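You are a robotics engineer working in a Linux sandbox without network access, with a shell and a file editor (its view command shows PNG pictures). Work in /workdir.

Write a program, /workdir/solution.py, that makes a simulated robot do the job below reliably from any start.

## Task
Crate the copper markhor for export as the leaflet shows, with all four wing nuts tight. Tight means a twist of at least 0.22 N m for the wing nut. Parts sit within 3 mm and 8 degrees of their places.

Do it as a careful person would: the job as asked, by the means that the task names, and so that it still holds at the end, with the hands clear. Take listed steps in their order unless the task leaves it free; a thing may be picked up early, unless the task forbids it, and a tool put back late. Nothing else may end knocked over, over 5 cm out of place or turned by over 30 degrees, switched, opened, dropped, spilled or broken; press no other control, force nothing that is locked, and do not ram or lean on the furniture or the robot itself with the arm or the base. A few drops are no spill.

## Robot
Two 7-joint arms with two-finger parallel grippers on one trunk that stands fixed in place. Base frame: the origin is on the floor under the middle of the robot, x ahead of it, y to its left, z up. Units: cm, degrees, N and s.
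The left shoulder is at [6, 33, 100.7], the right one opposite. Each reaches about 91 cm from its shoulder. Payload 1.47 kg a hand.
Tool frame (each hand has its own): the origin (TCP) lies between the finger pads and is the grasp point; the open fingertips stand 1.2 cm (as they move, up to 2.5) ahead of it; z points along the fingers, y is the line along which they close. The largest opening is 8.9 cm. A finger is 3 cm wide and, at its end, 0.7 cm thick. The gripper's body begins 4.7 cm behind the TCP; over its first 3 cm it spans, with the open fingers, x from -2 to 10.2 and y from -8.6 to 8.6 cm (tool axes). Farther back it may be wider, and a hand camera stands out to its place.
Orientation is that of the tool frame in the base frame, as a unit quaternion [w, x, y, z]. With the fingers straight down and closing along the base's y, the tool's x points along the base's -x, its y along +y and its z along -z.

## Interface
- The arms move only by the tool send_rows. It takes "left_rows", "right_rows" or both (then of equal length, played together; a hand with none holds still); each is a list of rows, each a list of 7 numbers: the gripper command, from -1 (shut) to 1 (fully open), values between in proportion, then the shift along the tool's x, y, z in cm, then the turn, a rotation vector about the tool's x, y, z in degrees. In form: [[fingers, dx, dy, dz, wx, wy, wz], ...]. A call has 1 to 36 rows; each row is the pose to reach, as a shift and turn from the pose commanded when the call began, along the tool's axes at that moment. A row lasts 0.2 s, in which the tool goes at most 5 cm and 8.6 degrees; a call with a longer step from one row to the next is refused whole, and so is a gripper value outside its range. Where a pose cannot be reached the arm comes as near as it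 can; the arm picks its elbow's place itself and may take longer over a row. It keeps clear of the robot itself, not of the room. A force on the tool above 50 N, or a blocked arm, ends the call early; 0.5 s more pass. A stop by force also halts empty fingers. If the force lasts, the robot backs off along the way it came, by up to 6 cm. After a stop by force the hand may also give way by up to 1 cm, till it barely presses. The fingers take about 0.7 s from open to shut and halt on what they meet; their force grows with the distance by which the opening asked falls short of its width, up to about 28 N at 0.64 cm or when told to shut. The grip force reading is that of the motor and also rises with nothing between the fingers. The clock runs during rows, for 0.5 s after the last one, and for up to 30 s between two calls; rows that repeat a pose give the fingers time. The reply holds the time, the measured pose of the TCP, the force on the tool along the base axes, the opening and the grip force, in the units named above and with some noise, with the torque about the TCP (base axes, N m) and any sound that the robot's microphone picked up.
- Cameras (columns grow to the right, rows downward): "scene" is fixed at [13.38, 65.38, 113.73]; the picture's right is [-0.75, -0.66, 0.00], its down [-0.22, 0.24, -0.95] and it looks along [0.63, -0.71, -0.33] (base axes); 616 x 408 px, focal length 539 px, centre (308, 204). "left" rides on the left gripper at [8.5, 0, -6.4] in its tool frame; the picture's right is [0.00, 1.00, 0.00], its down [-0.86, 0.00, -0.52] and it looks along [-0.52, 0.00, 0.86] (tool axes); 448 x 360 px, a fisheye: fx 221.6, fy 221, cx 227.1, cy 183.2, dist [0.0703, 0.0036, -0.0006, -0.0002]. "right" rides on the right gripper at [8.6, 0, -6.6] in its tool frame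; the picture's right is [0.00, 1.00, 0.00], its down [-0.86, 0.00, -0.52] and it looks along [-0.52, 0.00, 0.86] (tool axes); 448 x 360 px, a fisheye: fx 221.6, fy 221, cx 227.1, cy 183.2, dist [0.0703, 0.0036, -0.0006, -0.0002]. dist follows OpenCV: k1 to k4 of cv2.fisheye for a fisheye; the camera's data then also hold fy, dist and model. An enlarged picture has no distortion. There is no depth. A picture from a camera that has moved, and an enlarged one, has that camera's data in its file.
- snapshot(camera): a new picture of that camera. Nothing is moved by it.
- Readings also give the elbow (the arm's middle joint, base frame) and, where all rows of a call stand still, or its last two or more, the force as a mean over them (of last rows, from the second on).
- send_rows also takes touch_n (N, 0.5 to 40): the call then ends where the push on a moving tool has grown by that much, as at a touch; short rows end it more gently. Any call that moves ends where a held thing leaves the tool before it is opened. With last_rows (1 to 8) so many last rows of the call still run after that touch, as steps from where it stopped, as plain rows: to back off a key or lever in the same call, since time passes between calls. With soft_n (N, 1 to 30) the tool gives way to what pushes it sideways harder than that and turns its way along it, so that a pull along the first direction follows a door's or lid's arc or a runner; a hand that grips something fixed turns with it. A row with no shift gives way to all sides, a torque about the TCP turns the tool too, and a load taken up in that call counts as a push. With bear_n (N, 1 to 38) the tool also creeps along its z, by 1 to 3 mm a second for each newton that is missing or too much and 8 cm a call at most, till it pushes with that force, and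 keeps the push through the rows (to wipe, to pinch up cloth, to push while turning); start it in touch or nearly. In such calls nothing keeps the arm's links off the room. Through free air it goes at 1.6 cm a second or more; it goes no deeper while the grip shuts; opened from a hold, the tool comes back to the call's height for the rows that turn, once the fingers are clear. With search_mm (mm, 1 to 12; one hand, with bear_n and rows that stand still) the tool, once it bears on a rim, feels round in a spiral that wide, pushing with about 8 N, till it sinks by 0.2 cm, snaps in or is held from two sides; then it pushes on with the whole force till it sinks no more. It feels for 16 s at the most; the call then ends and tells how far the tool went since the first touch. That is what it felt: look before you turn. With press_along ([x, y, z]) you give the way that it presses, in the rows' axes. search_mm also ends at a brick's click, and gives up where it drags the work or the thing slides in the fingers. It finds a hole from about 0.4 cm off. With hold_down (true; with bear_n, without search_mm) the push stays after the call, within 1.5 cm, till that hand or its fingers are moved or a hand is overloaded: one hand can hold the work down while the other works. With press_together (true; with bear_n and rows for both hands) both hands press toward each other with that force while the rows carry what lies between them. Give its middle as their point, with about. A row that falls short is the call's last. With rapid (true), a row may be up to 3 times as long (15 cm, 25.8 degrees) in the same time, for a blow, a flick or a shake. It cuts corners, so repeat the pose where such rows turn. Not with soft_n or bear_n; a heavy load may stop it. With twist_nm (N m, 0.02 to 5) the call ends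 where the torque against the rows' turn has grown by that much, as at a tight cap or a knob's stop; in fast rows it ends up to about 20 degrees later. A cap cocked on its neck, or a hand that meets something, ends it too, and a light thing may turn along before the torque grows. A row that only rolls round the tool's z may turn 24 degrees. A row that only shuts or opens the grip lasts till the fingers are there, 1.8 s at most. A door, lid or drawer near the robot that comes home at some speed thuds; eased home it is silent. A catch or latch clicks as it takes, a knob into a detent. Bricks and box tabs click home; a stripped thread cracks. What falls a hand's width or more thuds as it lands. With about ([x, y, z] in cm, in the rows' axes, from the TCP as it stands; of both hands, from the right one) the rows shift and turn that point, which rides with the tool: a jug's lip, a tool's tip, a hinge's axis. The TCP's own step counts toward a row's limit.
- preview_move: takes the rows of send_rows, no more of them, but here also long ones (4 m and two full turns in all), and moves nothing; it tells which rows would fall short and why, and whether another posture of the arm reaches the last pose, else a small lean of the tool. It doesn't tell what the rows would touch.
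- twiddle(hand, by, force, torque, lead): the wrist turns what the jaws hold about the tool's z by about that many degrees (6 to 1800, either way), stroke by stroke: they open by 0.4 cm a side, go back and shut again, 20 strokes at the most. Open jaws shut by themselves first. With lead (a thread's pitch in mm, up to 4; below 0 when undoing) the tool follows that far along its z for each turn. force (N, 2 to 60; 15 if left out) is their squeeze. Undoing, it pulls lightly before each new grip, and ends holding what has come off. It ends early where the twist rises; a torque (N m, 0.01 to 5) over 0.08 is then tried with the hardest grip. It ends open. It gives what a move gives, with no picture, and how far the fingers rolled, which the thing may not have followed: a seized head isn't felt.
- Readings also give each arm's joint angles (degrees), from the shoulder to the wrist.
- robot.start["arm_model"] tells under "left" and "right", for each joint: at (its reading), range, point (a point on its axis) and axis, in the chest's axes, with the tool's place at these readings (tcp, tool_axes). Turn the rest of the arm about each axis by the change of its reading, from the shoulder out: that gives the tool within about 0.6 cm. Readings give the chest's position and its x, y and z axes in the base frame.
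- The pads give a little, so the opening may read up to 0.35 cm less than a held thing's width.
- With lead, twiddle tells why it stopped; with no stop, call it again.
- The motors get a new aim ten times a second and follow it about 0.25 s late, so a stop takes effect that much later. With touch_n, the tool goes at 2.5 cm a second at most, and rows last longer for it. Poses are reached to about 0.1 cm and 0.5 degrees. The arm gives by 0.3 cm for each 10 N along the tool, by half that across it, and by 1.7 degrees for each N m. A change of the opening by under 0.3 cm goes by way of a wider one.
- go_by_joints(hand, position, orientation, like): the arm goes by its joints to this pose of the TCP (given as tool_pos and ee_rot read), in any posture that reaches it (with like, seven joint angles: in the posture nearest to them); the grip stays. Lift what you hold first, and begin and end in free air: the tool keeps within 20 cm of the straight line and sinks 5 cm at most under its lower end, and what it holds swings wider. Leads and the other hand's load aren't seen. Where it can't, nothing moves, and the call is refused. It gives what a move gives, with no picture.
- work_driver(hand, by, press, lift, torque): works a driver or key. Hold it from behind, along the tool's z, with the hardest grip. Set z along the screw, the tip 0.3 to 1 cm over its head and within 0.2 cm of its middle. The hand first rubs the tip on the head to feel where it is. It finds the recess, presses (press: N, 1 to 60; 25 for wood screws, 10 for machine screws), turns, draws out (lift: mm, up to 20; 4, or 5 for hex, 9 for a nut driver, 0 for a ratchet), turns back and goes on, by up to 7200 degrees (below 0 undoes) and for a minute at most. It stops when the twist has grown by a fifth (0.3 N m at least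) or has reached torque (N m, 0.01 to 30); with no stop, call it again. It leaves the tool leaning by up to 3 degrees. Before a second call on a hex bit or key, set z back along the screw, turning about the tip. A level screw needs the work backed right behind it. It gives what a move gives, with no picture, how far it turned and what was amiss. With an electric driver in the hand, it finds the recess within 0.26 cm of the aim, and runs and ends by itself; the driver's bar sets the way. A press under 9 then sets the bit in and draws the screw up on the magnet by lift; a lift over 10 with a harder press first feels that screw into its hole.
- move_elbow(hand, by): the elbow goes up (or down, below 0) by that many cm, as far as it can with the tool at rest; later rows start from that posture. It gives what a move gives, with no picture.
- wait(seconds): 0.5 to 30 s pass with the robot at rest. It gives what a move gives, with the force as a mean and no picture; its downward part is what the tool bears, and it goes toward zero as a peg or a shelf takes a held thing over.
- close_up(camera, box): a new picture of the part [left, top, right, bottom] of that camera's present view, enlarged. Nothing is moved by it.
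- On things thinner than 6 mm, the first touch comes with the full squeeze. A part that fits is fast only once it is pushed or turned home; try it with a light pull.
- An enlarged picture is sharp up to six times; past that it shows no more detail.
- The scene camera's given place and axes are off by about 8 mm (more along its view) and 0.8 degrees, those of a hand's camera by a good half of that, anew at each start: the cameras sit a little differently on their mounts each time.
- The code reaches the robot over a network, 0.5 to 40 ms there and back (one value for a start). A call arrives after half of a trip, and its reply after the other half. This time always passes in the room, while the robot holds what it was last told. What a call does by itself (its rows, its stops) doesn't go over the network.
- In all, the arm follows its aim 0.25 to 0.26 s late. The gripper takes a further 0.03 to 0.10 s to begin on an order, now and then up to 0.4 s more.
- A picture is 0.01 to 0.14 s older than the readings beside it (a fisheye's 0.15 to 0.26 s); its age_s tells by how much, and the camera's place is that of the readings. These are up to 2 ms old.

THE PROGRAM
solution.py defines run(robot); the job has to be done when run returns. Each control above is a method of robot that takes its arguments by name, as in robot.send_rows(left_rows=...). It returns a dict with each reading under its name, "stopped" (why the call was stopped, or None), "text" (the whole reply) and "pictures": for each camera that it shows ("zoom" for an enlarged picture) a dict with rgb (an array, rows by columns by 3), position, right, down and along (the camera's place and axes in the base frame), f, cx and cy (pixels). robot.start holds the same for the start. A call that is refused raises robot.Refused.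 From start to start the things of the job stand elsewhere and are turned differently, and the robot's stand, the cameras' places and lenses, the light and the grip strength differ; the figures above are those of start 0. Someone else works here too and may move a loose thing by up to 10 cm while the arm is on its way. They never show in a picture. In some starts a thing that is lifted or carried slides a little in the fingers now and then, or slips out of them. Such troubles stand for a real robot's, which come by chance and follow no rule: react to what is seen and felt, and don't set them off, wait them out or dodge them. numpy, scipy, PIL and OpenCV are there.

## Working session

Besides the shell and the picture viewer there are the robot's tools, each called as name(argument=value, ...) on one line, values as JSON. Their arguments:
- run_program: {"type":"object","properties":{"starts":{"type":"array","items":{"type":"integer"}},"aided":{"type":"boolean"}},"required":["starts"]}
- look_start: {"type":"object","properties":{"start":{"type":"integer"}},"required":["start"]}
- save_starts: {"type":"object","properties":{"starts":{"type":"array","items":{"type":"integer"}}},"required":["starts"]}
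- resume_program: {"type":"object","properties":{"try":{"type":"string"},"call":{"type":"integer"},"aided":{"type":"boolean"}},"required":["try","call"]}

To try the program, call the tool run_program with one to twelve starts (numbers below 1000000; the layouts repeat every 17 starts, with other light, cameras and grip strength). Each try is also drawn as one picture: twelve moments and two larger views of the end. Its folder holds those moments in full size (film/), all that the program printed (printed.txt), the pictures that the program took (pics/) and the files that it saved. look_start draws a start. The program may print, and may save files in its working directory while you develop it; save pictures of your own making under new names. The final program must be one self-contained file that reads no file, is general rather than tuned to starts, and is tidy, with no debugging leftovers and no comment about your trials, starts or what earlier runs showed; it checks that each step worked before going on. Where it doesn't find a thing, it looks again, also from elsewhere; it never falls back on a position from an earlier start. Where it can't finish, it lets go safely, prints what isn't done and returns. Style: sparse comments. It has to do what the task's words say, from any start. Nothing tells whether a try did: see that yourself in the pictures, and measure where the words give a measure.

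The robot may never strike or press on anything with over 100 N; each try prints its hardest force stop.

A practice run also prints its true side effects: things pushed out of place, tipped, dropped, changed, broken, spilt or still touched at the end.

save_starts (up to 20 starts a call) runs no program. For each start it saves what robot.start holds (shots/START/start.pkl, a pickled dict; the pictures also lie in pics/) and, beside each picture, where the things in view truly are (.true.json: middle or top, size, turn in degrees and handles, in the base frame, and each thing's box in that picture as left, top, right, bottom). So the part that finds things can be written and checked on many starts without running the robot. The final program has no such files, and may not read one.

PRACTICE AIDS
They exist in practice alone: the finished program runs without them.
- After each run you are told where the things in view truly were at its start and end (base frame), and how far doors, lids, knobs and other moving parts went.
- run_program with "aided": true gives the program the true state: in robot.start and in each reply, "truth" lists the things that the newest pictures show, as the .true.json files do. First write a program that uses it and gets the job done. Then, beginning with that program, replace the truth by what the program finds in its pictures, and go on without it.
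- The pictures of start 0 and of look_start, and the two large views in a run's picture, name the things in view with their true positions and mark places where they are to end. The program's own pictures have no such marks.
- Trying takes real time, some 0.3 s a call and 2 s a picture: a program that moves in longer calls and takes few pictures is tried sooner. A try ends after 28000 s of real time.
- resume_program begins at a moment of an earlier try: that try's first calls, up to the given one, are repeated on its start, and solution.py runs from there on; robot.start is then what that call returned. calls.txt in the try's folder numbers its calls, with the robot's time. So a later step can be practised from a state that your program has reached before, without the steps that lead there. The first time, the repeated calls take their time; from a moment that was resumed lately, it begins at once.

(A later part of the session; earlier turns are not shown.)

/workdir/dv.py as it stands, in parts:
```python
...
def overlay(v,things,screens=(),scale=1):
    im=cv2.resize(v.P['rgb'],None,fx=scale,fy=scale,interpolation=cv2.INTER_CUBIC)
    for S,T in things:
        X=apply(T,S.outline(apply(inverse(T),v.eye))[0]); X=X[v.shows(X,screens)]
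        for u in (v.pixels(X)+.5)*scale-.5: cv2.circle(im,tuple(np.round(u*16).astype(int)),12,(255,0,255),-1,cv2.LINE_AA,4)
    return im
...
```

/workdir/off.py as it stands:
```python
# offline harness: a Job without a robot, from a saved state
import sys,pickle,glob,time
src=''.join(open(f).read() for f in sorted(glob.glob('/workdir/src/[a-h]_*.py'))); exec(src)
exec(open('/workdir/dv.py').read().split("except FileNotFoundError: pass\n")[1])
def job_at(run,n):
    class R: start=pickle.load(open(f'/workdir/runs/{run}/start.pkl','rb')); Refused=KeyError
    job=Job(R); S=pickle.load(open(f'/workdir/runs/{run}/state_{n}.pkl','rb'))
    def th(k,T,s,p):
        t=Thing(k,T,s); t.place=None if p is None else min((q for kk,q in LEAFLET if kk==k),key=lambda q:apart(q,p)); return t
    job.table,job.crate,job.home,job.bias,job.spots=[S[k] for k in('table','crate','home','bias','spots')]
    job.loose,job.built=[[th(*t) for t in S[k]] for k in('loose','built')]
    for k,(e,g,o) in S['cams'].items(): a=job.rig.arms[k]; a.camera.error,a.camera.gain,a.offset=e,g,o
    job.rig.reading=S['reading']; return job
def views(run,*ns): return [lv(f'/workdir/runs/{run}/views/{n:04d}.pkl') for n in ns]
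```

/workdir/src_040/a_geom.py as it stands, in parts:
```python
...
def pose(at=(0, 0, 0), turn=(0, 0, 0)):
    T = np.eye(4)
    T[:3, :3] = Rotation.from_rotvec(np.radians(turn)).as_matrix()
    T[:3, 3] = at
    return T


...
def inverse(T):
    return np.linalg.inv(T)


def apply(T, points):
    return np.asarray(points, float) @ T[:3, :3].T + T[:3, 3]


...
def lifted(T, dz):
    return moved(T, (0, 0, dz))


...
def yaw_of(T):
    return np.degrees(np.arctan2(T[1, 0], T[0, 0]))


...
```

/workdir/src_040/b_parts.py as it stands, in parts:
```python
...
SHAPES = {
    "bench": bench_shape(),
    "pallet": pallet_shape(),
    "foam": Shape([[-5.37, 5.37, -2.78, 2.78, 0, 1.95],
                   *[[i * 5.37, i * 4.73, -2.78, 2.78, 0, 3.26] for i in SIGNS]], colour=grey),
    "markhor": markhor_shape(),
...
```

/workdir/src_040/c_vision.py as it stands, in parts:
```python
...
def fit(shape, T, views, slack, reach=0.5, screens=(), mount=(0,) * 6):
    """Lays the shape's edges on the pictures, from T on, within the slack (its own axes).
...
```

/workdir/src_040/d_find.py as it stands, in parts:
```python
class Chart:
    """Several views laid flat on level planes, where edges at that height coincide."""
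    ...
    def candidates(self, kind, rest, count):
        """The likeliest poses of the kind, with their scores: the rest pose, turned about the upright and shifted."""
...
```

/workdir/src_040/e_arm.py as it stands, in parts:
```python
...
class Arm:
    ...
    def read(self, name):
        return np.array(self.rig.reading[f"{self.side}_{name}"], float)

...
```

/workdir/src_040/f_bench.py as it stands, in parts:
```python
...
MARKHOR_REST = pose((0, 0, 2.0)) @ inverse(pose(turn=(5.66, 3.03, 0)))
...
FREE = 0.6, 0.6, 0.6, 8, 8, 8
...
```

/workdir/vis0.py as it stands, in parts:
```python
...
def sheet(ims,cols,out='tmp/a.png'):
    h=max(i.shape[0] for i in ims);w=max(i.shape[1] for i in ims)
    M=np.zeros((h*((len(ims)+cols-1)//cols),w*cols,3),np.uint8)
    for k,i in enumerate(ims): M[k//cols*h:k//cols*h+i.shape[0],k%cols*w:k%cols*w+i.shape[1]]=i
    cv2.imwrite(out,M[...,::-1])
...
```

run_program(starts=[201,206,208,300,301,302,303,304,305,306,307,308])

```text
start 201: the program ran to its end; ended at 964 s after 806 calls; force stops 0; side effects: none; picture: runs/040_start201/film.png
truly, at the start (base frame, cm): foam bed middle [60.2, 4.8, 75.6], turned -88.0 degrees; copper markhor miniature middle [60.1, -8.1, 76.0], turned -5.0 degrees; grooved post middle [57.9, 20.2, 77.7], turned -84.0 degrees; grooved post middle [73.0, 9.5, 77.7], turned -97.0 degrees; grooved post middle [66.9, 20.8, 77.7], turned -75.0 degrees; grooved post middle [58.7, 14.3, 77.7], turned -109.0 degrees; long slat middle [72.4, 21.2, 75.8], turned -103.0 degrees; long slat middle [77.0, 25.0, 75.8], turned -90.0 degrees; long slat middle [86.3, 23.5, 75.8], turned -90.0 degrees; long slat middle [84.0, 25.0, 75.8], turned -90.0 degrees; short slat middle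 [56.0, 31.5, 75.8], turned -90.0 degrees; short slat middle [59.5, 31.5, 75.8], turned -90.0 degrees; short slat middle [63.0, 31.5, 75.8], turned -90.0 degrees; short slat middle [66.5, 31.5, 75.8], turned -90.0 degrees; crate lid middle [71.5, -33.5, 75.2], turned -92.0 degrees; wing nut middle [60.2, -26.3, 74.9], turned -78.0 degrees
truly, at the end (base frame, cm): foam bed middle [56.9, -5.4, 77.8], turned -89.0 degrees; copper markhor miniature middle [56.9, -5.9, 79.6], turned 1.0 degrees; grooved post middle [50.4, 3.9, 79.9], turned -90.0 degrees; grooved post middle [63.4, -14.8, 79.9], turned -88.0 degrees; grooved post middle [50.6, -14.9, 79.9], turned -180.0 degrees; grooved post middle [63.3, 4.0, 79.9], turned -88.0 degrees; long slat middle [50.5, -5.5, 78.0], turned -90.0 degrees; long slat middle [63.3, -5.4, 78.0], turned -90.0 degrees; long slat middle [63.3, -5.4, 81.7], turned -90.0 degrees; long slat middle [50.5, -5.5, 81.7], turned 90.0 degrees; short slat middle [56.9, 3.9, 78.0], turned 0.0 degrees; short slat middle [57.0, -14.8, 78.0], turned -179.0 degrees; short slat middle [57.0, -14.9, 81.7], turned -179.0 degrees; short slat middle [56.9, 3.9, 81.7], turned 0.0 degrees; crate lid middle [56.8, -5.3, 84.8], turned -90.0 degrees; wing nut middle [50.6, -14.9, 85.9], turned 132.0 degrees
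Setback: the long slat is not where it was.

start 206: the program ran to its end; ended at 854 s after 765 calls; force stops 0; side effects: none; picture: runs/040_start206/film.png
truly, at the start (base frame, cm): foam bed middle [57.6, 9.3, 75.6], turned -81.0 degrees; copper markhor miniature middle [57.7, -10.9, 76.0], turned 6.0 degrees; grooved post middle [55.4, 21.6, 77.7], turned -116.0 degrees; grooved post middle [71.6, 10.8, 77.7], turned -86.0 degrees; grooved post middle [69.8, 16.3, 77.7], turned -67.0 degrees; grooved post middle [63.6, 19.0, 77.7], turned -121.0 degrees; long slat middle [73.5, 25.0, 75.8], turned -90.0 degrees; long slat middle [77.0, 25.0, 75.8], turned -90.0 degrees; long slat middle [80.5, 25.0, 75.8], turned -90.0 degrees; long slat middle [84.0, 25.0, 75.8], turned -90.0 degrees; short slat middle [56.0, 31.5, 75.8], turned -90.0 degrees; short slat middle [59.5, 31.5, 75.8], turned -90.0 degrees; short slat middle [63.0, 31.5, 75.8], turned -90.0 degrees; short slat middle [66.5, 31.5, 75.8], turned -90.0 degrees; crate lid middle [77.3, -30.7, 75.2], turned -71.0 degrees; wing nut middle [59.8, -22.5, 74.9], turned -85.0 degrees
truly, at the end (base frame, cm): foam bed middle [57.3, -5.0, 77.8], turned -89.0 degrees; copper markhor miniature middle [57.4, -5.4, 79.6], turned 1.0 degrees; grooved post middle [51.0, -14.5, 79.9], turned 180.0 degrees; grooved post middle [63.6, 4.4, 79.9], turned -90.0 degrees; grooved post middle [63.7, -14.4, 79.9], turned -87.0 degrees; grooved post middle [50.8, 4.2, 79.9], turned -92.0 degrees; long slat middle [50.9, -5.1, 78.0], turned -90.0 degrees; long slat middle [63.6, -5.0, 78.0], turned -90.0 degrees; long slat middle [50.9, -5.1, 81.7], turned 91.0 degrees; long slat middle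 [63.7, -5.0, 81.7], turned -90.0 degrees; short slat middle [57.4, -14.4, 78.0], turned -180.0 degrees; short slat middle [57.3, 4.3, 78.0], turned 1.0 degrees; short slat middle [57.3, -14.5, 81.7], turned -179.0 degrees; short slat middle [57.2, 4.3, 81.7], turned 1.0 degrees; crate lid middle [57.2, -5.0, 84.8], turned -89.0 degrees; wing nut middle [51.0, -14.5, 85.9], turned 132.0 degrees

start 208: the program ran to its end; ended at 967 s after 863 calls; force stops 0; side effects: none; picture: runs/040_start208/film.png
truly, at the start (base frame, cm): foam bed middle [56.7, 8.8, 75.6], turned -85.0 degrees; copper markhor miniature middle [55.9, -10.6, 76.0], turned -1.0 degrees; grooved post middle [56.3, 19.8, 77.7], turned -80.0 degrees; grooved post middle [63.1, 22.5, 77.7], turned -107.0 degrees; grooved post middle [70.0, 11.5, 77.7], turned -121.0 degrees; grooved post middle [65.3, 17.0, 77.7], turned -82.0 degrees; long slat middle [71.3, 27.9, 75.8], turned -77.0 degrees; long slat middle [90.6, 12.7, 75.8], turned -114.0 degrees; long slat middle [77.5, 27.2, 75.8], turned -85.0 degrees; long slat middle [84.1, 23.9, 75.8], turned -90.0 degrees; short slat middle [56.0, 31.5, 75.8], turned -90.0 degrees; short slat middle [59.5, 31.5, 75.8], turned -90.0 degrees; short slat middle [63.0, 31.5, 75.8], turned -90.0 degrees; short slat middle [66.5, 31.5, 75.8], turned -90.0 degrees; crate lid middle [74.0, -33.8, 75.2], turned -95.0 degrees; wing nut middle [57.0, -26.5, 74.9], turned -93.0 degrees
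truly, at the end (base frame, cm): foam bed middle [57.0, -4.7, 77.8], turned -89.0 degrees; copper markhor miniature middle [57.0, -5.0, 79.6], turned 1.0 degrees; grooved post middle [50.5, 4.6, 79.9], turned -89.0 degrees; grooved post middle [50.7, -14.1, 79.9], turned -178.0 degrees; grooved post middle [63.3, 4.8, 79.9], turned -89.0 degrees; grooved post middle [63.6, -14.0, 79.9], turned -90.0 degrees; long slat middle [50.6, -4.7, 78.0], turned -89.0 degrees; long slat middle [63.4, -4.6, 78.0], turned 91.0 degrees; long slat middle [50.5, -4.8, 81.7], turned 91.0 degrees; long slat middle [63.4, -4.6, 81.7], turned -89.0 degrees; short slat middle [57.2, -14.0, 78.0], turned -179.0 degrees; short slat middle [56.9, 4.7, 78.0], turned 1.0 degrees; short slat middle [57.1, -14.0, 81.7], turned -179.0 degrees; short slat middle [57.0, 4.7, 81.7], turned 1.0 degrees; crate lid middle [57.0, -4.6, 84.8], turned -89.0 degrees; wing nut middle [50.7, -14.2, 85.9], turned 134.0 degrees
Setback: the foam is not where it was.
Setback: the long slat slipped out of the left hand.
Setback: the wing nut slipped out of the right hand.

start 300: the program ran to its end; ended at 924 s after 828 calls; force stops 0; side effects: none; picture: runs/040_start300/film.png
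truly, at the start (base frame, cm): foam bed middle [58.2, 2.5, 75.6], turned -71.0 degrees; copper markhor miniature middle [59.8, -14.1, 76.0], turned 5.0 degrees; grooved post middle [57.0, 18.5, 77.7], turned -109.0 degrees; grooved post middle [71.1, 13.3, 77.7], turned -99.0 degrees; grooved post middle [68.0, 19.0, 77.7], turned -63.0 degrees; grooved post middle [58.3, 11.2, 77.7], turned -102.0 degrees; long slat middle [73.5, 25.0, 75.8], turned -90.0 degrees; long slat middle [77.1, 28.9, 75.8], turned -89.0 degrees; long slat middle [87.3, 25.5, 75.8], turned -86.0 degrees; long slat middle [84.0, 25.0, 75.8], turned -90.0 degrees; short slat middle [56.0, 31.5, 75.8], turned -90.0 degrees; short slat middle [59.5, 31.5, 75.8], turned -90.0 degrees; short slat middle [63.0, 31.5, 75.8], turned -90.0 degrees; short slat middle [66.5, 31.5, 75.8], turned -90.0 degrees; crate lid middle [74.4, -40.0, 75.2], turned -88.0 degrees; wing nut middle [57.6, -25.8, 74.9], turned -69.0 degrees
truly, at the end (base frame, cm): foam bed middle [57.0, -4.2, 77.8], turned -93.0 degrees; copper markhor miniature middle [56.9, -4.7, 79.6], turned -3.0 degrees; grooved post middle [51.2, 5.5, 79.9], turned -94.0 degrees; grooved post middle [62.8, -13.9, 79.9], turned -90.0 degrees; grooved post middle [50.1, -13.2, 79.9], turned 176.0 degrees; grooved post middle [63.9, 4.9, 79.9], turned -92.0 degrees; long slat middle [50.6, -3.8, 78.0], turned -93.0 degrees; long slat middle [63.3, -4.5, 78.0], turned -93.0 degrees; long slat middle [63.3, -4.5, 81.7], turned -94.0 degrees; long slat middle [50.6, -3.8, 81.7], turned -93.0 degrees; short slat middle [56.5, -13.6, 78.0], turned 177.0 degrees; short slat middle [57.5, 5.2, 78.0], turned -3.0 degrees; short slat middle [56.4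, -13.6, 81.7], turned 177.0 degrees; short slat middle [57.6, 5.1, 81.7], turned -3.0 degrees; crate lid middle [56.9, -4.1, 84.8], turned 87.0 degrees; wing nut middle [50.1, -13.2, 85.9], turned 131.0 degrees
Setback: the foam is not where it was.

start 301: the program ran to its end; ended at 875 s after 773 calls; force stops 0; side effects: none; picture: runs/040_start301/film.png
truly, at the start (base frame, cm): foam bed middle [58.4, 5.4, 75.6], turned -85.0 degrees; copper markhor miniature middle [56.2, -7.9, 76.0], turned 0.0 degrees; grooved post middle [52.4, 15.0, 77.7], turned -85.0 degrees; grooved post middle [71.9, 12.8, 77.7], turned -82.0 degrees; grooved post middle [65.8, 19.2, 77.7], turned -106.0 degrees; grooved post middle [65.6, 12.4, 77.7], turned -97.0 degrees; long slat middle [70.4, 24.5, 75.8], turned -95.0 degrees; long slat middle [77.0, 25.0, 75.8], turned -90.0 degrees; long slat middle [80.5, 25.0, 75.8], turned -90.0 degrees; long slat middle [83.9, 28.6, 75.8], turned -91.0 degrees; short slat middle [56.0, 31.5, 75.8], turned -90.0 degrees; short slat middle [59.5, 31.5, 75.8], turned -90.0 degrees; short slat middle [63.0, 31.5, 75.8], turned -90.0 degrees; short slat middle [66.5, 31.5, 75.8], turned -90.0 degrees; crate lid middle [77.8, -30.5, 75.2], turned -70.0 degrees; wing nut middle [57.0, -25.5, 74.9], turned -115.0 degrees
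truly, at the end (base frame, cm): foam bed middle [56.9, -4.7, 77.8], turned -92.0 degrees; copper markhor miniature middle [56.8, -5.2, 79.6], turned -1.0 degrees; grooved post middle [63.0, -14.3, 79.9], turned -89.0 degrees; grooved post middle [50.8, 4.8, 79.9], turned -93.0 degrees; grooved post middle [50.3, -13.9, 79.9], turned 178.0 degrees; grooved post middle [63.7, 4.4, 79.9], turned -92.0 degrees; long slat middle [50.6, -4.5, 78.0], turned -92.0 degrees; long slat middle [63.3, -4.9, 78.0], turned -92.0 degrees; long slat middle [50.6, -4.5, 81.7], turned 88.0 degrees; long slat middle [63.3, -4.9, 81.7], turned 88.0 degrees; short slat middle [56.6, -14.1, 78.0], turned 178.0 degrees; short slat middle [57.3, 4.6, 78.0], turned -2.0 degrees; short slat middle [56.6, -14.2, 81.7], turned 178.0 degrees; short slat middle [57.2, 4.6, 81.7], turned -2.0 degrees; crate lid middle [57.0, -4.7, 84.8], turned -92.0 degrees; wing nut middle [63.6, 4.5, 85.9], turned 142.0 degrees

start 302: the program ran to its end; ended at 923 s after 778 calls; force stops 0; side effects: none; picture: runs/040_start302/film.png
truly, at the start (base frame, cm): foam bed middle [59.3, 4.4, 75.6], turned -74.0 degrees; copper markhor miniature middle [59.2, -14.0, 76.0], turned 6.0 degrees; grooved post middle [52.4, 19.0, 77.7], turned -89.0 degrees; grooved post middle [69.3, 11.5, 77.7], turned -110.0 degrees; grooved post middle [63.5, 19.3, 77.7], turned -97.0 degrees; grooved post middle [68.7, 18.0, 77.7], turned -100.0 degrees; long slat middle [73.9, 27.1, 75.8], turned -86.0 degrees; long slat middle [88.0, 27.1, 75.8], turned -81.0 degrees; long slat middle [76.9, 30.3, 75.8], turned -91.0 degrees; long slat middle [84.0, 25.0, 75.8], turned -90.0 degrees; short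 slat middle [56.0, 31.5, 75.8], turned -90.0 degrees; short slat middle [59.5, 31.5, 75.8], turned -90.0 degrees; short slat middle [63.0, 31.5, 75.8], turned -90.0 degrees; short slat middle [66.5, 31.5, 75.8], turned -90.0 degrees; crate lid middle [76.8, -38.2, 75.2], turned -106.0 degrees; wing nut middle [57.8, -25.9, 74.9], turned -64.0 degrees
truly, at the end (base frame, cm): foam bed middle [56.9, -5.0, 77.8], turned -91.0 degrees; copper markhor miniature middle [56.9, -5.6, 79.6], turned -1.0 degrees; grooved post middle [63.2, -14.6, 79.9], turned -91.0 degrees; grooved post middle [63.4, 4.2, 79.9], turned -88.0 degrees; grooved post middle [50.7, 4.4, 79.9], turned -94.0 degrees; grooved post middle [50.4, -14.4, 79.9], turned 179.0 degrees; long slat middle [50.5, -5.0, 78.0], turned 89.0 degrees; long slat middle [63.4, -5.2, 81.7], turned -91.0 degrees; long slat middle [50.5, -5.0, 81.7], turned -91.0 degrees; long slat middle [63.4, -5.2, 78.0], turned -91.0 degrees; short slat middle [56.9, -14.4, 78.0], turned 179.0 degrees; short slat middle [57.1, 4.2, 78.0], turned -1.0 degrees; short slat middle [56.8, -14.4, 81.7], turned 179.0 degrees; short slat middle [57.1, 4.2, 81.7], turned 0.0 degrees; crate lid middle [56.9, -5.1, 84.8], turned 89.0 degrees; wing nut middle [50.4, -14.4, 85.9], turned 134.0 degrees

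start 303: the program ran to its end; ended at 982 s after 824 calls; force stops 0; side effects: none; picture: runs/040_start303/film.png
truly, at the start (base frame, cm): foam bed middle [60.2, 4.8, 75.6], turned -88.0 degrees; copper markhor miniature middle [60.1, -8.1, 76.0], turned -5.0 degrees; grooved post middle [57.9, 20.2, 77.7], turned -84.0 degrees; grooved post middle [73.0, 9.5, 77.7], turned -97.0 degrees; grooved post middle [66.9, 20.8, 77.7], turned -75.0 degrees; grooved post middle [58.7, 14.3, 77.7], turned -109.0 degrees; long slat middle [72.4, 21.2, 75.8], turned -103.0 degrees; long slat middle [77.0, 25.0, 75.8], turned -90.0 degrees; long slat middle [86.3, 23.5, 75.8], turned -90.0 degrees; long slat middle [84.0, 25.0, 75.8], turned -90.0 degrees; short slat middle [56.0, 31.5, 75.8], turned -90.0 degrees; short slat middle [59.5, 31.5, 75.8], turned -90.0 degrees; short slat middle [63.0, 31.5, 75.8], turned -90.0 degrees; short slat middle [66.5, 31.5, 75.8], turned -90.0 degrees; crate lid middle [71.5, -33.5, 75.2], turned -92.0 degrees; wing nut middle [60.2, -26.3, 74.9], turned -78.0 degrees
truly, at the end (base frame, cm): foam bed middle [57.1, -4.8, 77.8], turned 92.0 degrees; copper markhor miniature middle [57.2, -5.3, 79.6], turned 2.0 degrees; grooved post middle [50.5, 4.3, 79.9], turned -92.0 degrees; grooved post middle [63.8, -14.0, 79.9], turned -88.0 degrees; grooved post middle [51.1, -14.4, 79.9], turned 180.0 degrees; grooved post middle [63.3, 4.7, 79.9], turned -88.0 degrees; long slat middle [50.7, -5.1, 78.0], turned -88.0 degrees; long slat middle [63.6, -4.6, 78.0], turned -88.0 degrees; long slat middle [63.6, -4.6, 81.7], turned 92.0 degrees; long slat middle [50.8, -5.0, 81.7], turned 92.0 degrees; short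 slat middle [57.4, -14.2, 78.0], turned -178.0 degrees; short slat middle [56.9, 4.5, 78.0], turned 2.0 degrees; short slat middle [57.4, -14.3, 81.7], turned -178.0 degrees; short slat middle [56.9, 4.5, 81.7], turned 2.0 degrees; crate lid middle [57.2, -4.9, 84.8], turned -88.0 degrees; wing nut middle [51.0, -14.4, 85.9], turned 133.0 degrees
Setback: the long slat is not where it was.

start 304: the program ran to its end; ended at 979 s after 835 calls; force stops 0; side effects: none; picture: runs/040_start304/film.png
truly, at the start (base frame, cm): foam bed middle [57.6, 3.3, 75.6], turned -72.0 degrees; copper markhor miniature middle [58.4, -13.5, 76.0], turned 0.0 degrees; grooved post middle [53.5, 20.0, 77.7], turned -111.0 degrees; grooved post middle [68.5, 12.4, 77.7], turned -110.0 degrees; grooved post middle [61.9, 19.1, 77.7], turned -107.0 degrees; grooved post middle [58.2, 13.9, 77.7], turned -107.0 degrees; long slat middle [70.1, 24.8, 75.8], turned -89.0 degrees; long slat middle [72.9, 28.1, 75.8], turned -93.0 degrees; long slat middle [80.2, 22.3, 75.8], turned -87.0 degrees; long slat middle [84.1, 26.6, 75.8], turned -88.0 degrees; short slat middle [56.0, 31.5, 75.8], turned -90.0 degrees; short slat middle [59.5, 31.5, 75.8], turned -90.0 degrees; short slat middle [63.0, 31.5, 75.8], turned -90.0 degrees; short slat middle [66.5, 31.5, 75.8], turned -90.0 degrees; crate lid middle [73.8, -31.7, 75.2], turned -84.0 degrees; wing nut middle [58.6, -25.0, 74.9], turned -58.0 degrees
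truly, at the end (base frame, cm): foam bed middle [56.9, -5.3, 77.8], turned -89.0 degrees; copper markhor miniature middle [56.8, -5.8, 79.6], turned 1.0 degrees; grooved post middle [50.5, -14.7, 79.9], turned -179.0 degrees; grooved post middle [63.4, -14.6, 79.9], turned -89.0 degrees; grooved post middle [50.4, 4.0, 79.9], turned -91.0 degrees; grooved post middle [63.2, 4.2, 79.9], turned -88.0 degrees; long slat middle [50.5, -5.4, 78.0], turned 91.0 degrees; long slat middle [50.4, -5.4, 81.7], turned -89.0 degrees; long slat middle [63.3, -5.2, 78.0], turned -89.0 degrees; long slat middle [63.3, -5.3, 81.7], turned -89.0 degrees; short slat middle [57.0, -14.7, 78.0], turned -180.0 degrees; short slat middle [56.8, 4.1, 78.0], turned 1.0 degrees; short slat middle [56.9, -14.7, 81.7], turned -180.0 degrees; short slat middle [56.8, 4.1, 81.7], turned 1.0 degrees; crate lid middle [56.9, -5.3, 84.8], turned 90.0 degrees; wing nut middle [50.6, -14.7, 85.9], turned 133.0 degrees
Setback: the short slat slipped out of the left hand.
Setback: something slipped out of a hand.
Setback: the wing nut was not gripped.

start 305: the program ran to its end; ended at 902 s after 824 calls; force stops 0; side effects: none; picture: runs/040_start305/film.png
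truly, at the start (base frame, cm): foam bed middle [57.0, 6.3, 75.6], turned -84.0 degrees; copper markhor miniature middle [57.0, -7.6, 76.0], turned 2.0 degrees; grooved post middle [57.3, 20.9, 77.7], turned -87.0 degrees; grooved post middle [69.3, 15.3, 77.7], turned -78.0 degrees; grooved post middle [56.9, 12.5, 77.7], turned -91.0 degrees; grooved post middle [63.1, 14.6, 77.7], turned -104.0 degrees; long slat middle [73.5, 25.0, 75.8], turned -90.0 degrees; long slat middle [77.0, 25.0, 75.8], turned -90.0 degrees; long slat middle [90.0, 22.1, 75.8], turned -106.0 degrees; long slat middle [84.0, 25.0, 75.8], turned -90.0 degrees; short slat middle [56.0, 31.5, 75.8], turned -90.0 degrees; short slat middle [59.5, 31.5, 75.8], turned -90.0 degrees; short slat middle [63.0, 31.5, 75.8], turned -90.0 degrees; short slat middle [66.5, 31.5, 75.8], turned -90.0 degrees; crate lid middle [76.9, -37.1, 75.2], turned -66.0 degrees; wing nut middle [59.7, -24.0, 74.9], turned -75.0 degrees
truly, at the end (base frame, cm): foam bed middle [57.0, -4.9, 77.8], turned -89.0 degrees; copper markhor miniature middle [56.9, -5.4, 79.6], turned 1.0 degrees; grooved post middle [50.8, -14.3, 79.9], turned -176.0 degrees; grooved post middle [50.5, 4.4, 79.9], turned -91.0 degrees; grooved post middle [63.3, 4.6, 79.9], turned -87.0 degrees; grooved post middle [63.6, -14.2, 79.9], turned -89.0 degrees; long slat middle [50.6, -5.0, 78.0], turned -89.0 degrees; long slat middle [63.4, -4.8, 78.0], turned -89.0 degrees; long slat middle [63.5, -4.8, 81.7], turned 91.0 degrees; long slat middle [50.6, -5.0, 81.7], turned 91.0 degrees; short slat middle [57.2, -14.2, 78.0], turned -179.0 degrees; short slat middle [56.9, 4.4, 78.0], turned 1.0 degrees; short slat middle [57.2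, -14.2, 81.7], turned -179.0 degrees; short slat middle [56.9, 4.4, 81.7], turned 1.0 degrees; crate lid middle [57.0, -4.8, 84.8], turned -89.0 degrees; wing nut middle [50.8, -14.4, 85.9], turned 132.0 degrees
Setback: the wing nut is not where it was.

start 306: the program ran to its end; ended at 863 s after 758 calls; force stops 0; side effects: none; picture: runs/040_start306/film.png
truly, at the start (base frame, cm): foam bed middle [59.7, 5.6, 75.6], turned -99.0 degrees; copper markhor miniature middle [60.2, -9.6, 76.0], turned 9.0 degrees; grooved post middle [55.4, 22.3, 77.7], turned -68.0 degrees; grooved post middle [67.2, 19.1, 77.7], turned -64.0 degrees; grooved post middle [69.4, 13.8, 77.7], turned -74.0 degrees; grooved post middle [57.6, 12.8, 77.7], turned -64.0 degrees; long slat middle [73.5, 25.0, 75.8], turned -90.0 degrees; long slat middle [77.0, 25.0, 75.8], turned -90.0 degrees; long slat middle [80.5, 25.0, 75.8], turned -90.0 degrees; long slat middle [86.1, 18.8, 75.8], turned -73.0 degrees; short slat middle [56.0, 31.5, 75.8], turned -90.0 degrees; short slat middle [59.5, 31.5, 75.8], turned -90.0 degrees; short slat middle [63.0, 31.5, 75.8], turned -90.0 degrees; short slat middle [66.5, 31.5, 75.8], turned -90.0 degrees; crate lid middle [72.8, -35.5, 75.2], turned -99.0 degrees; wing nut middle [61.1, -23.6, 74.9], turned -92.0 degrees
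truly, at the end (base frame, cm): foam bed middle [57.1, -4.7, 77.8], turned 90.0 degrees; copper markhor miniature middle [57.0, -5.2, 79.6], turned 0.0 degrees; grooved post middle [50.8, -14.2, 79.9], turned -179.0 degrees; grooved post middle [50.7, 4.6, 79.9], turned -90.0 degrees; grooved post middle [63.5, -14.1, 79.9], turned -89.0 degrees; grooved post middle [63.5, 4.7, 79.9], turned 0.0 degrees; long slat middle [50.7, -4.8, 78.0], turned -90.0 degrees; long slat middle [63.5, -4.7, 78.0], turned -90.0 degrees; long slat middle [63.5, -4.7, 81.7], turned -90.0 degrees; long slat middle [50.7, -4.8, 81.7], turned 90.0 degrees; short slat middle [57.2, -14.1, 78.0], turned -180.0 degrees; short slat middle [57.1, 4.7, 78.0], turned 0.0 degrees; short slat middle [57.2, -14.1, 81.7], turned -180.0 degrees; short slat middle [57.2, 4.7, 81.7], turned 0.0 degrees; crate lid middle [57.1, -4.7, 84.8], turned -90.0 degrees; wing nut middle [50.8, -14.1, 85.9], turned 134.0 degrees

start 307: the program ran to its end; ended at 243 s after 199 calls; force stops 0; side effects: none; picture: runs/040_start307/film.png
truly, at the start (base frame, cm): foam bed middle [58.2, 3.6, 75.6], turned -89.0 degrees; copper markhor miniature middle [56.1, -9.0, 76.0], turned 2.0 degrees; grooved post middle [57.6, 18.8, 77.7], turned -113.0 degrees; grooved post middle [69.0, 14.6, 77.7], turned -87.0 degrees; grooved post middle [66.4, 19.5, 77.7], turned -51.0 degrees; grooved post middle [58.3, 11.1, 77.7], turned -65.0 degrees; long slat middle [72.3, 28.1, 75.8], turned -82.0 degrees; long slat middle [77.0, 25.0, 75.8], turned -90.0 degrees; long slat middle [80.5, 25.0, 75.8], turned -90.0 degrees; long slat middle [84.0, 25.0, 75.8], turned -90.0 degrees; short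 slat middle [56.0, 31.5, 75.8], turned -90.0 degrees; short slat middle [59.5, 31.5, 75.8], turned -90.0 degrees; short slat middle [63.0, 31.5, 75.8], turned -90.0 degrees; short slat middle [66.5, 31.5, 75.8], turned -90.0 degrees; crate lid middle [75.1, -32.7, 75.2], turned -114.0 degrees; wing nut middle [55.7, -25.4, 74.9], turned -124.0 degrees
truly, at the end (base frame, cm): foam bed middle [75.7, -5.0, 77.8], turned -91.0 degrees; copper markhor miniature middle [54.2, -10.3, 76.0], turned -178.0 degrees; grooved post middle [57.6, 18.8, 77.7], turned -113.0 degrees; grooved post middle [69.0, 14.6, 77.7], turned -87.0 degrees; grooved post middle [66.4, 19.5, 77.7], turned -51.0 degrees; grooved post middle [58.3, 11.1, 77.7], turned -65.0 degrees; long slat middle [72.3, 28.1, 75.8], turned -82.0 degrees; long slat middle [77.0, 25.0, 75.8], turned -90.0 degrees; long slat middle [80.5, 25.0, 75.8], turned -90.0 degrees; long slat middle [84.0, 25.0, 75.8], turned -90.0 degrees; short slat middle [56.0, 31.5, 75.8], turned -90.0 degrees; short slat middle [59.5, 31.5, 75.8], turned -90.0 degrees; short slat middle [63.0, 31.5, 75.8], turned -90.0 degrees; short slat middle [66.5, 31.5, 75.8], turned -90.0 degrees; crate lid middle [75.1, -32.7, 75.2], turned -114.0 degrees; wing nut middle [55.7, -25.4, 74.9], turned -124.0 degrees
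Setback: the markhor slipped out of the right hand.
FAILED a markhor was not found

start 308: the program ran to its end; ended at 851 s after 742 calls; force stops 0; side effects: none; picture: runs/040_start308/film.png
truly, at the start (base frame, cm): foam bed middle [57.6, 9.3, 75.6], turned -81.0 degrees; copper markhor miniature middle [57.7, -10.9, 76.0], turned 6.0 degrees; grooved post middle [55.4, 21.6, 77.7], turned -116.0 degrees; grooved post middle [71.6, 10.8, 77.7], turned -86.0 degrees; grooved post middle [69.8, 16.3, 77.7], turned -67.0 degrees; grooved post middle [63.6, 19.0, 77.7], turned -121.0 degrees; long slat middle [73.5, 25.0, 75.8], turned -90.0 degrees; long slat middle [77.0, 25.0, 75.8], turned -90.0 degrees; long slat middle [80.5, 25.0, 75.8], turned -90.0 degrees; long slat middle [84.0, 25.0, 75.8], turned -90.0 degrees; short slat middle [56.0, 31.5, 75.8], turned -90.0 degrees; short slat middle [59.5, 31.5, 75.8], turned -90.0 degrees; short slat middle [63.0, 31.5, 75.8], turned -90.0 degrees; short slat middle [66.5, 31.5, 75.8], turned -90.0 degrees; crate lid middle [77.3, -30.7, 75.2], turned -71.0 degrees; wing nut middle [59.8, -22.5, 74.9], turned -85.0 degrees
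truly, at the end (base frame, cm): foam bed middle [57.0, -5.1, 77.8], turned -90.0 degrees; copper markhor miniature middle [57.0, -5.5, 79.6], turned 0.0 degrees; grooved post middle [50.6, -14.5, 79.9], turned 180.0 degrees; grooved post middle [63.5, 4.3, 79.9], turned -91.0 degrees; grooved post middle [63.4, -14.6, 79.9], turned -89.0 degrees; grooved post middle [50.7, 4.3, 79.9], turned -88.0 degrees; long slat middle [50.6, -5.0, 78.0], turned -90.0 degrees; long slat middle [63.4, -5.2, 78.0], turned -91.0 degrees; long slat middle [50.6, -5.1, 81.7], turned 90.0 degrees; long slat middle [63.4, -5.2, 81.7], turned -91.0 degrees; short slat middle [57.0, -14.5, 78.0], turned 179.0 degrees; short slat middle [57.1, 4.3, 78.0], turned 0.0 degrees; short slat middle [57.0, -14.6, 81.7], turned 179.0 degrees; short slat middle [57.1, 4.4, 81.7], turned 0.0 degrees; crate lid middle [57.1, -5.1, 84.8], turned -90.0 degrees; wing nut middle [50.6, -14.5, 85.9], turned 130.0 degrees
```

```bash
cd /workdir; grep -v shares runs/040_start307/notes.txt | awk '$1>=60' | cut -c1-150; ls runs/040_start307/show runs/040_start307/film runs/040_start307 | tr '\n' ' '; for d in runs/040_*; do echo $d; grep -E "TROUBLE|traced|rod |sight wing|off wing|felt|examine" $d/notes.txt | awk '{printf "%s | ", $0} END {print ""}' | sed 's/wing nut//g' | cut -c1-60 >/dev/null; done
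```

```text
63 found post 0.58 0.67 <58.51 11.04 73.78|0.0 0.0 25.2>
63 found post 0.58 0.71 <66.54 19.44 73.79|0.0 0.0 39.9>
63 found post 0.56 0.70 <69.19 14.61 73.79|0.0 0.0 1.1>
63 found post 0.49 0.82 <57.76 18.75 73.79|0.0 0.0 66.4>
63 found long slat 0.85 0.83 <80.58 25.18 73.78|0.0 0.0 90.3>
63 found long slat 0.84 0.79 <84.05 25.19 73.79|0.0 0.0 90.5>
63 found long slat 0.83 0.60 <77.08 25.16 73.77|0.0 0.0 90.3>
63 found long slat 0.78 0.81 <72.35 28.11 73.81|0.0 0.0 98.5>
63 found short slat 0.80 0.67 <63.09 31.40 73.80|0.0 0.0 90.3>
63 found short slat 0.80 0.85 <59.57 31.38 73.80|0.0 0.0 90.4>
63 found short slat 0.79 0.65 <66.55 31.45 73.78|0.0 0.0 90.4>
63 found short slat 0.71 0.61 <56.09 31.36 73.82|0.0 0.0 90.3>
63 choose foam right <-2.37 0.00 2.76|179.3 -0.0 15.7> <75.56 -4.96 76.01|0.0 0.0 0.1> 0.66
69 check foam 1.00 <-0.14 -0.03 -0.01|0.0 0.0 0.1>
74 gripped foam 5.61 <0.08 0.14 -0.04|0.0 0.1 0.4> [0.10 -0.20 1.80]
79 crate right 0.99 <75.55 -4.95 73.73|0.0 0.0 0.1>
80 crate left 0.83 <75.36 -4.73 73.80|-0.0 0.2 0.2>
82 sight foam 0.65 <0.08 0.05 0.10|0.5 -0.1 0.3>
88 down <0.04 0.04 0.09|0.0 -0.2 0.2> [-1.10 0.00 0.60]
92 crate right 0.98 <75.58 -4.93 73.71|0.0 0.0 0.2>
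93 crate left 0.84 <75.43 -4.69 73.81|-0.0 0.2 0.3>
95 sight foam 0.74 <0.01 0.08 0.08|1.5 0.1 -0.0>
95   off foam [0.01 0.01 0.18 1.55]
95 == 1 built; real 195 s, clock 110
95 choose markhor right <-2.29 4.37 1.21|179.3 -0.0 15.7> <75.58 -5.51 79.31|0.0 0.0 0.2> 0.39
101 check markhor 0.83 <-0.10 0.00 0.10|0.0 -0.0 -0.0>
105 gripped markhor 6.51 <0.13 0.12 -0.17|-0.0 -0.0 -0.0> [-0.10 1.00 0.40]
107   ~ row 16 (right hand): the held thing left the tool []
107 TROUBLE the markhor slipped out of the right hand
112 crate right 0.90 <75.67 -4.93 73.82|0.1 0.0 0.2>
113 crate right 0.91 <75.68 -4.93 73.82|0.0 0.0 0.2>
122 == 1 built; real 244 s, clock 140
198 FAILED Impasse a markhor was not found
runs/040_start307: calls.txt film film.png notes.txt pics printed.txt show solution.py start.pkl state_122.pkl state_95.pkl texts.txt trace.txt views  runs/040_start307/film: 00_0s.png 01_17s.png 02_36s.png 03_48s.png 04_69s.png 05_87s.png 06_106s.png 07_127s.png 08_155s.png 09_176s.png 10_207s.png 11_243s.png  runs/040_start307/show: 0069_foam_r.jpg 0079_crate_r.jpg 0080_crate_l.jpg 0082_foam_l.jpg 0082_foam_r.jpg 0092_crate_r.jpg 0093_crate_l.jpg 0095_foam_l.jpg 0095_foam_r.jpg 0101_markhor_r.jpg 0112_crate_r.jpg 0113_crate_r.jpg runs/040_start201
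runs/040_start206
runs/040_start208
runs/040_start300
runs/040_start301
runs/040_start302
runs/040_start303
runs/040_start304
runs/040_start305
runs/040_start306
runs/040_start307
runs/040_start308
```

View /workdir/runs/040_start307/film.png

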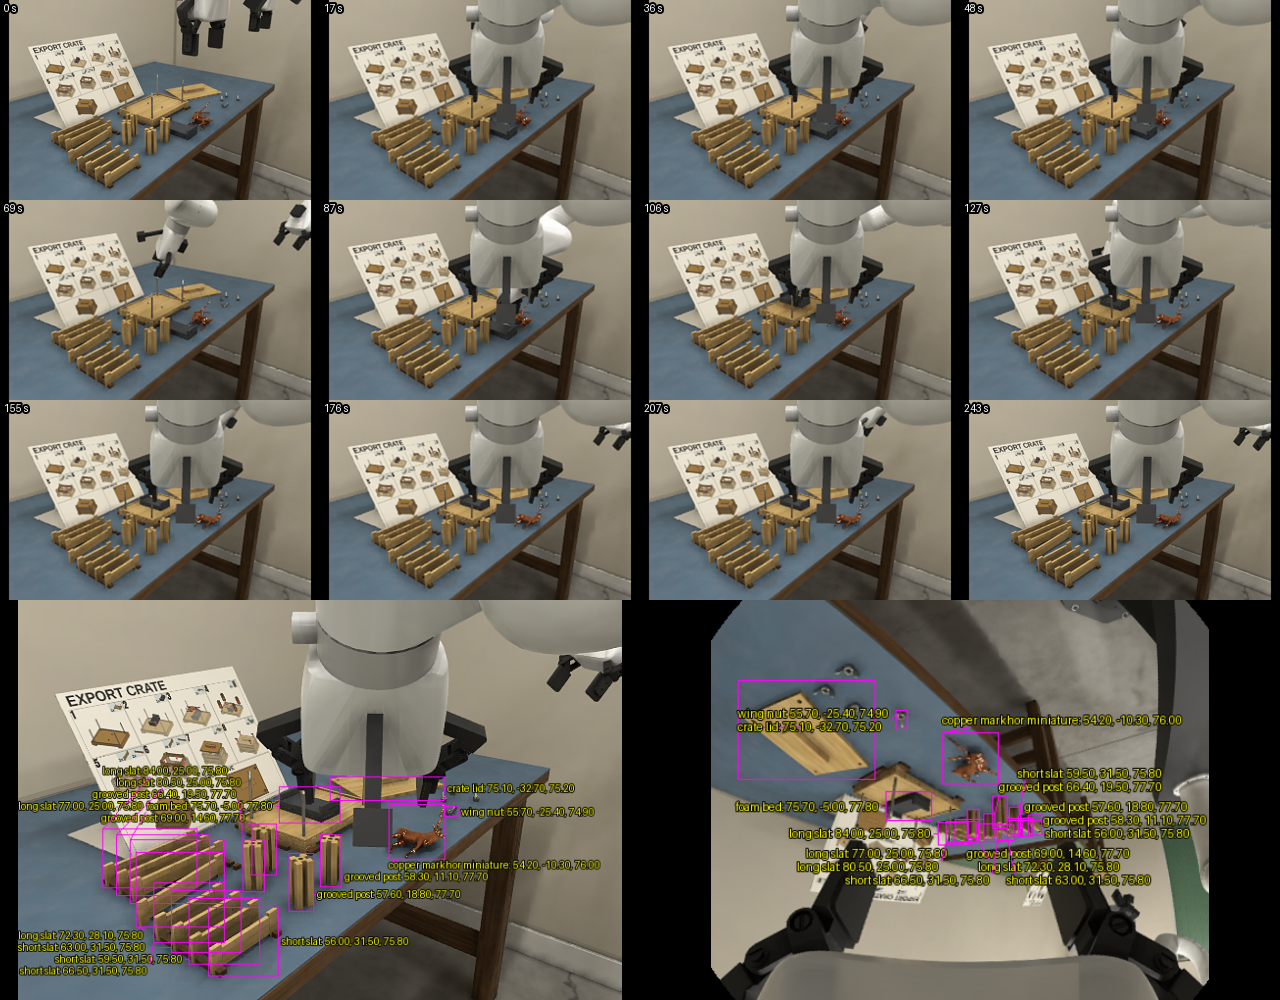

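```bash
cd /workdir; ls runs/040_start307/views | tr '\n' ' '; cat > tmp/fl1.py <<'EOF'
exec(open('/workdir/off.py').read())
run='040_start307'; job=job_at(run,122)
V=views(run,116,119,122); S=SHAPES['markhor']
rest=pose((0,0,2.0))@pose(turn=(0,180,0))@inverse(pose(turn=(-5.66,-3.03,0)))
ch=Chart(V,(56,-9),(18,18),0.25)
for sc,T in ch.candidates('markhor',lifted(rest,job.table),2):
    T2,sh=fit(S,T,V,FREE,0.7); T2,sh=fit(S,T2,V,FREE,0.4)
    print(sc,T[:3,3],yaw_of(T),sh,T2[:3,3]-(0,0,job.table),T2[2,:3],T[2,:3],job.table)
    B=apply(T2,S.balls[:,:3])[:,2]-S.balls[:,3]-job.table
    print([(S.balls[S.balls[:,7]==k][B[S.balls[:,7]==k].argmin(),:3].round(1).tolist(),B[S.balls[:,7]==k].min().round(2)) for k in np.unique(S.balls[:,7]) if B[S.balls[:,7]==k].min()<.6])
    break
sheet([overlay(v,[(S,T2)],scale=2)[200:700,200:700] for v in V],3,'/workdir/tmp/a.png')
B=apply(MARKHOR_REST,S.balls[:,:3])[:,2]-S.balls[:,3]
print([(S.balls[S.balls[:,7]==k][B[S.balls[:,7]==k].argmin(),:3].round(1).tolist(),B[S.balls[:,7]==k].min().round(2)) for k in np.unique(S.balls[:,7]) if B[S.balls[:,7]==k].min()<.6])
EOF
python3 tmp/fl1.py; grep -E "^(105|106|107) " runs/040_start307/texts.txt | sed 's/left_tool_pos.*right_tool_pos/ /' | cut -c1-330
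```

```text
0004.pkl 0007.pkl 0010.pkl 0014.pkl 0017.pkl 0021.pkl 0024.pkl 0027.pkl 0030.pkl 0033.pkl 0036.pkl 0039.pkl 0043.pkl 0047.pkl 0050.pkl 0054.pkl 0057.pkl 0060.pkl 0063.pkl 0069.pkl 0079.pkl 0080.pkl 0081.pkl 0082.pkl 0092.pkl 0093.pkl 0094.pkl 0095.pkl 0101.pkl 0112.pkl 0113.pkl 0116.pkl 0119.pkl 0122.pkl 0125.pkl 0128.pkl 0131.pkl 0134.pkl 0137.pkl 0140.pkl 0143.pkl 0146.pkl 0149.pkl 0153.pkl 0156.pkl 0159.pkl 0162.pkl 0165.pkl 0168.pkl 0172.pkl 0175.pkl 0178.pkl 0182.pkl 0185.pkl 0188.pkl 0192.pkl 0195.pkl 0198.pkl 0.2671847939491272 [55.   -6.25 75.81] -12.47847962996802 [0.09 0.17 0.15] [54.61 -5.44  1.85] [-0.5  -0.08 -0.86] [ 0.05 -0.1  -0.99] 73.80950662943373
[([0.8, 2.5, -0.1], np.float64(0.06)), ([1.6, 1.2, 0.1], np.float64(0.14)), ([2.3, -0.4, -0.0], np.float64(0.15)), ([2.8, -0.7, -0.2], np.float64(0.04)), ([3.7, -0.5, -0.2], np.float64(-0.15)), ([2.8, 2.3, -0.2], np.float64(0.06)), ([3.0, 1.3, -0.2], np.float64(-0.06)), ([3.0, 1.0, -0.2], np.float64(-0.07)), ([2.3, 1.6, -0.1], np.float64(-0.01)), ([2.3, 1.4, -0.1], np.float64(-0.02)), ([1.2, 3.7, 0.6], np.float64(-0.01)), ([1.0, 5.6, 0.6], np.float64(0.18)), ([1.0, 7.3, 0.5], np.float64(0.13)), ([1.7, -4.0, 1.1], np.float64(0.12)), ([1.0, -6.9, 2.7], np.float64(-0.46))]
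[([-2.3, 2.4, -0.0], np.float64(0.38)), ([0.8, 2.5, -0.1], np.float64(0.39)), ([2.1, 5.3, -1.1], np.float64(0.28)), ([2.2, 6.7, -1.1], np.float64(0.15)), ([2.2, 7.0, -1.1], np.float64(0.14)), ([-2.4, 3.5, -0.7], np.float64(0.27)), ([-2.6, 4.3, -0.7], np.float64(0.29)), ([-3.0, 7.3, -0.8], np.float64(0.09)), ([0.8, -7.0, -2.5], np.float64(0.22))]
105 send_rows {} clock: 122.4 |  : [53.85, -4.75, 76.71] | right_ee_rot: [0.048, 0.992, 0.02, 0.111] | right_contact_force: [-0.1, 1.0, 0.4] | right_mean force: [-0.05, 0.07, 0.05] | right_wrist_torque: [0.07, -0.05, 0.02] | right_gripper_width: 6.51 | right_gripper_force: 27.9 | right_joint angles: [37.2, 29.3, -4.5, 115.7, -19
106 send_rows {} clock: 123.6 |  : [53.76, -4.61, 78.88] | right_ee_rot: [0.048, 0.993, 0.02, 0.11] | right_contact_force: [-0.1, -0.1, -1.1] | right_wrist_torque: [0.07, 0.02, -0.01] | right_gripper_width: 6.51 | right_gripper_force: 27.6 | right_joint angles: [37.0, 26.6, -3.9, 115.7, -18.8, 31.4, 47.0] | right_elbow: [20.34, 
107 send_rows {} clock: 127.3 |  : [73.27, -1.15, 87.33] | right_ee_rot: [-0.003, 0.996, 0.002, 0.09] | right_contact_force: [0.4, 0.3, 0.5] | right_wrist_torque: [-0.02, 0.04, 0.01] | right_gripper_width: 0.01 | right_gripper_force: 22.2 | right_joint angles: [26.0, 58.8, 1.3, 45.5, -5.9, 66.3, 28.3] | right_elbow: [31.26, -20.
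```

View /workdir/tmp/a.png

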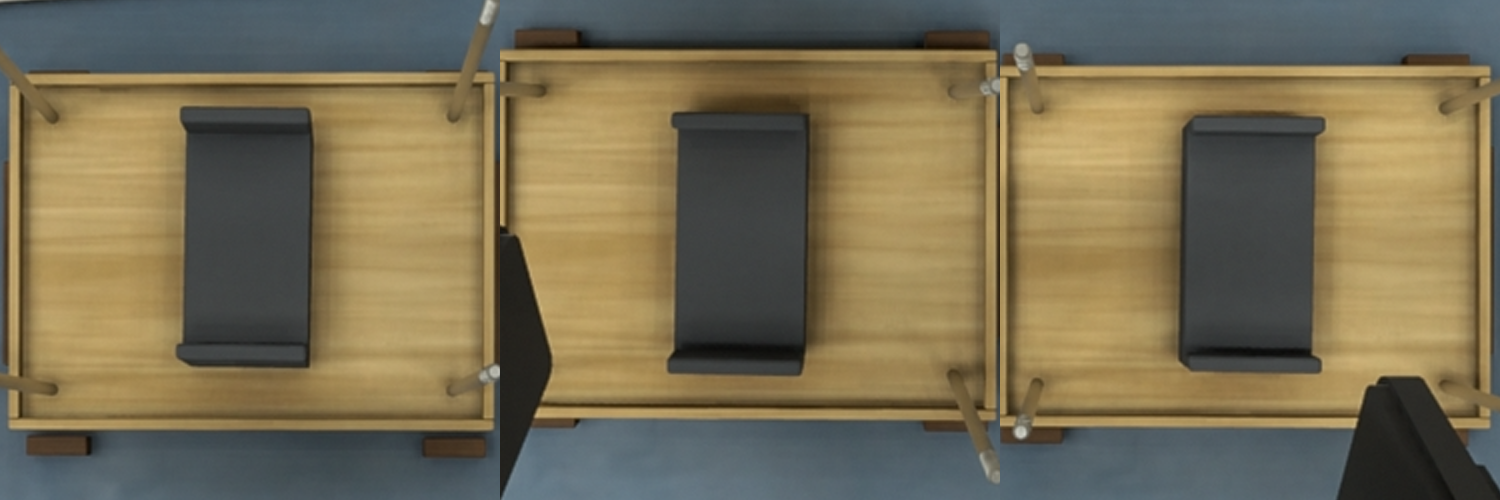

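```bash
cd /workdir; sed -i 's/116,119,122/143,146,149/; s/scale=2)\[200:700,200:700\]/scale=1.5)/' tmp/fl1.py; python3 tmp/fl1.py
```

```text
0.6441866755485535 [ 54.5  -10.75  75.81] -175.21820565736527 [0.75 0.59 0.7 ] [ 54.19 -10.41   1.85] [-0.05 -0.15 -0.99] [ 0.05 -0.1  -0.99] 73.80950662943373
[([-2.3, 2.4, -0.0], np.float64(0.35)), ([0.8, 2.5, -0.1], np.float64(0.25)), ([1.1, 5.3, 0.6], np.float64(0.21)), ([0.8, 6.6, 0.6], np.float64(0.09)), ([1.0, 7.3, 0.5], np.float64(-0.0)), ([-2.0, 3.6, 0.7], np.float64(0.09)), ([-2.0, 4.3, 0.7], np.float64(0.14)), ([-2.2, 7.3, 0.7], np.float64(-0.0)), ([1.0, -6.9, 2.7], np.float64(0.14))]
[([-2.3, 2.4, -0.0], np.float64(0.38)), ([0.8, 2.5, -0.1], np.float64(0.39)), ([2.1, 5.3, -1.1], np.float64(0.28)), ([2.2, 6.7, -1.1], np.float64(0.15)), ([2.2, 7.0, -1.1], np.float64(0.14)), ([-2.4, 3.5, -0.7], np.float64(0.27)), ([-2.6, 4.3, -0.7], np.float64(0.29)), ([-3.0, 7.3, -0.8], np.float64(0.09)), ([0.8, -7.0, -2.5], np.float64(0.22))]
```

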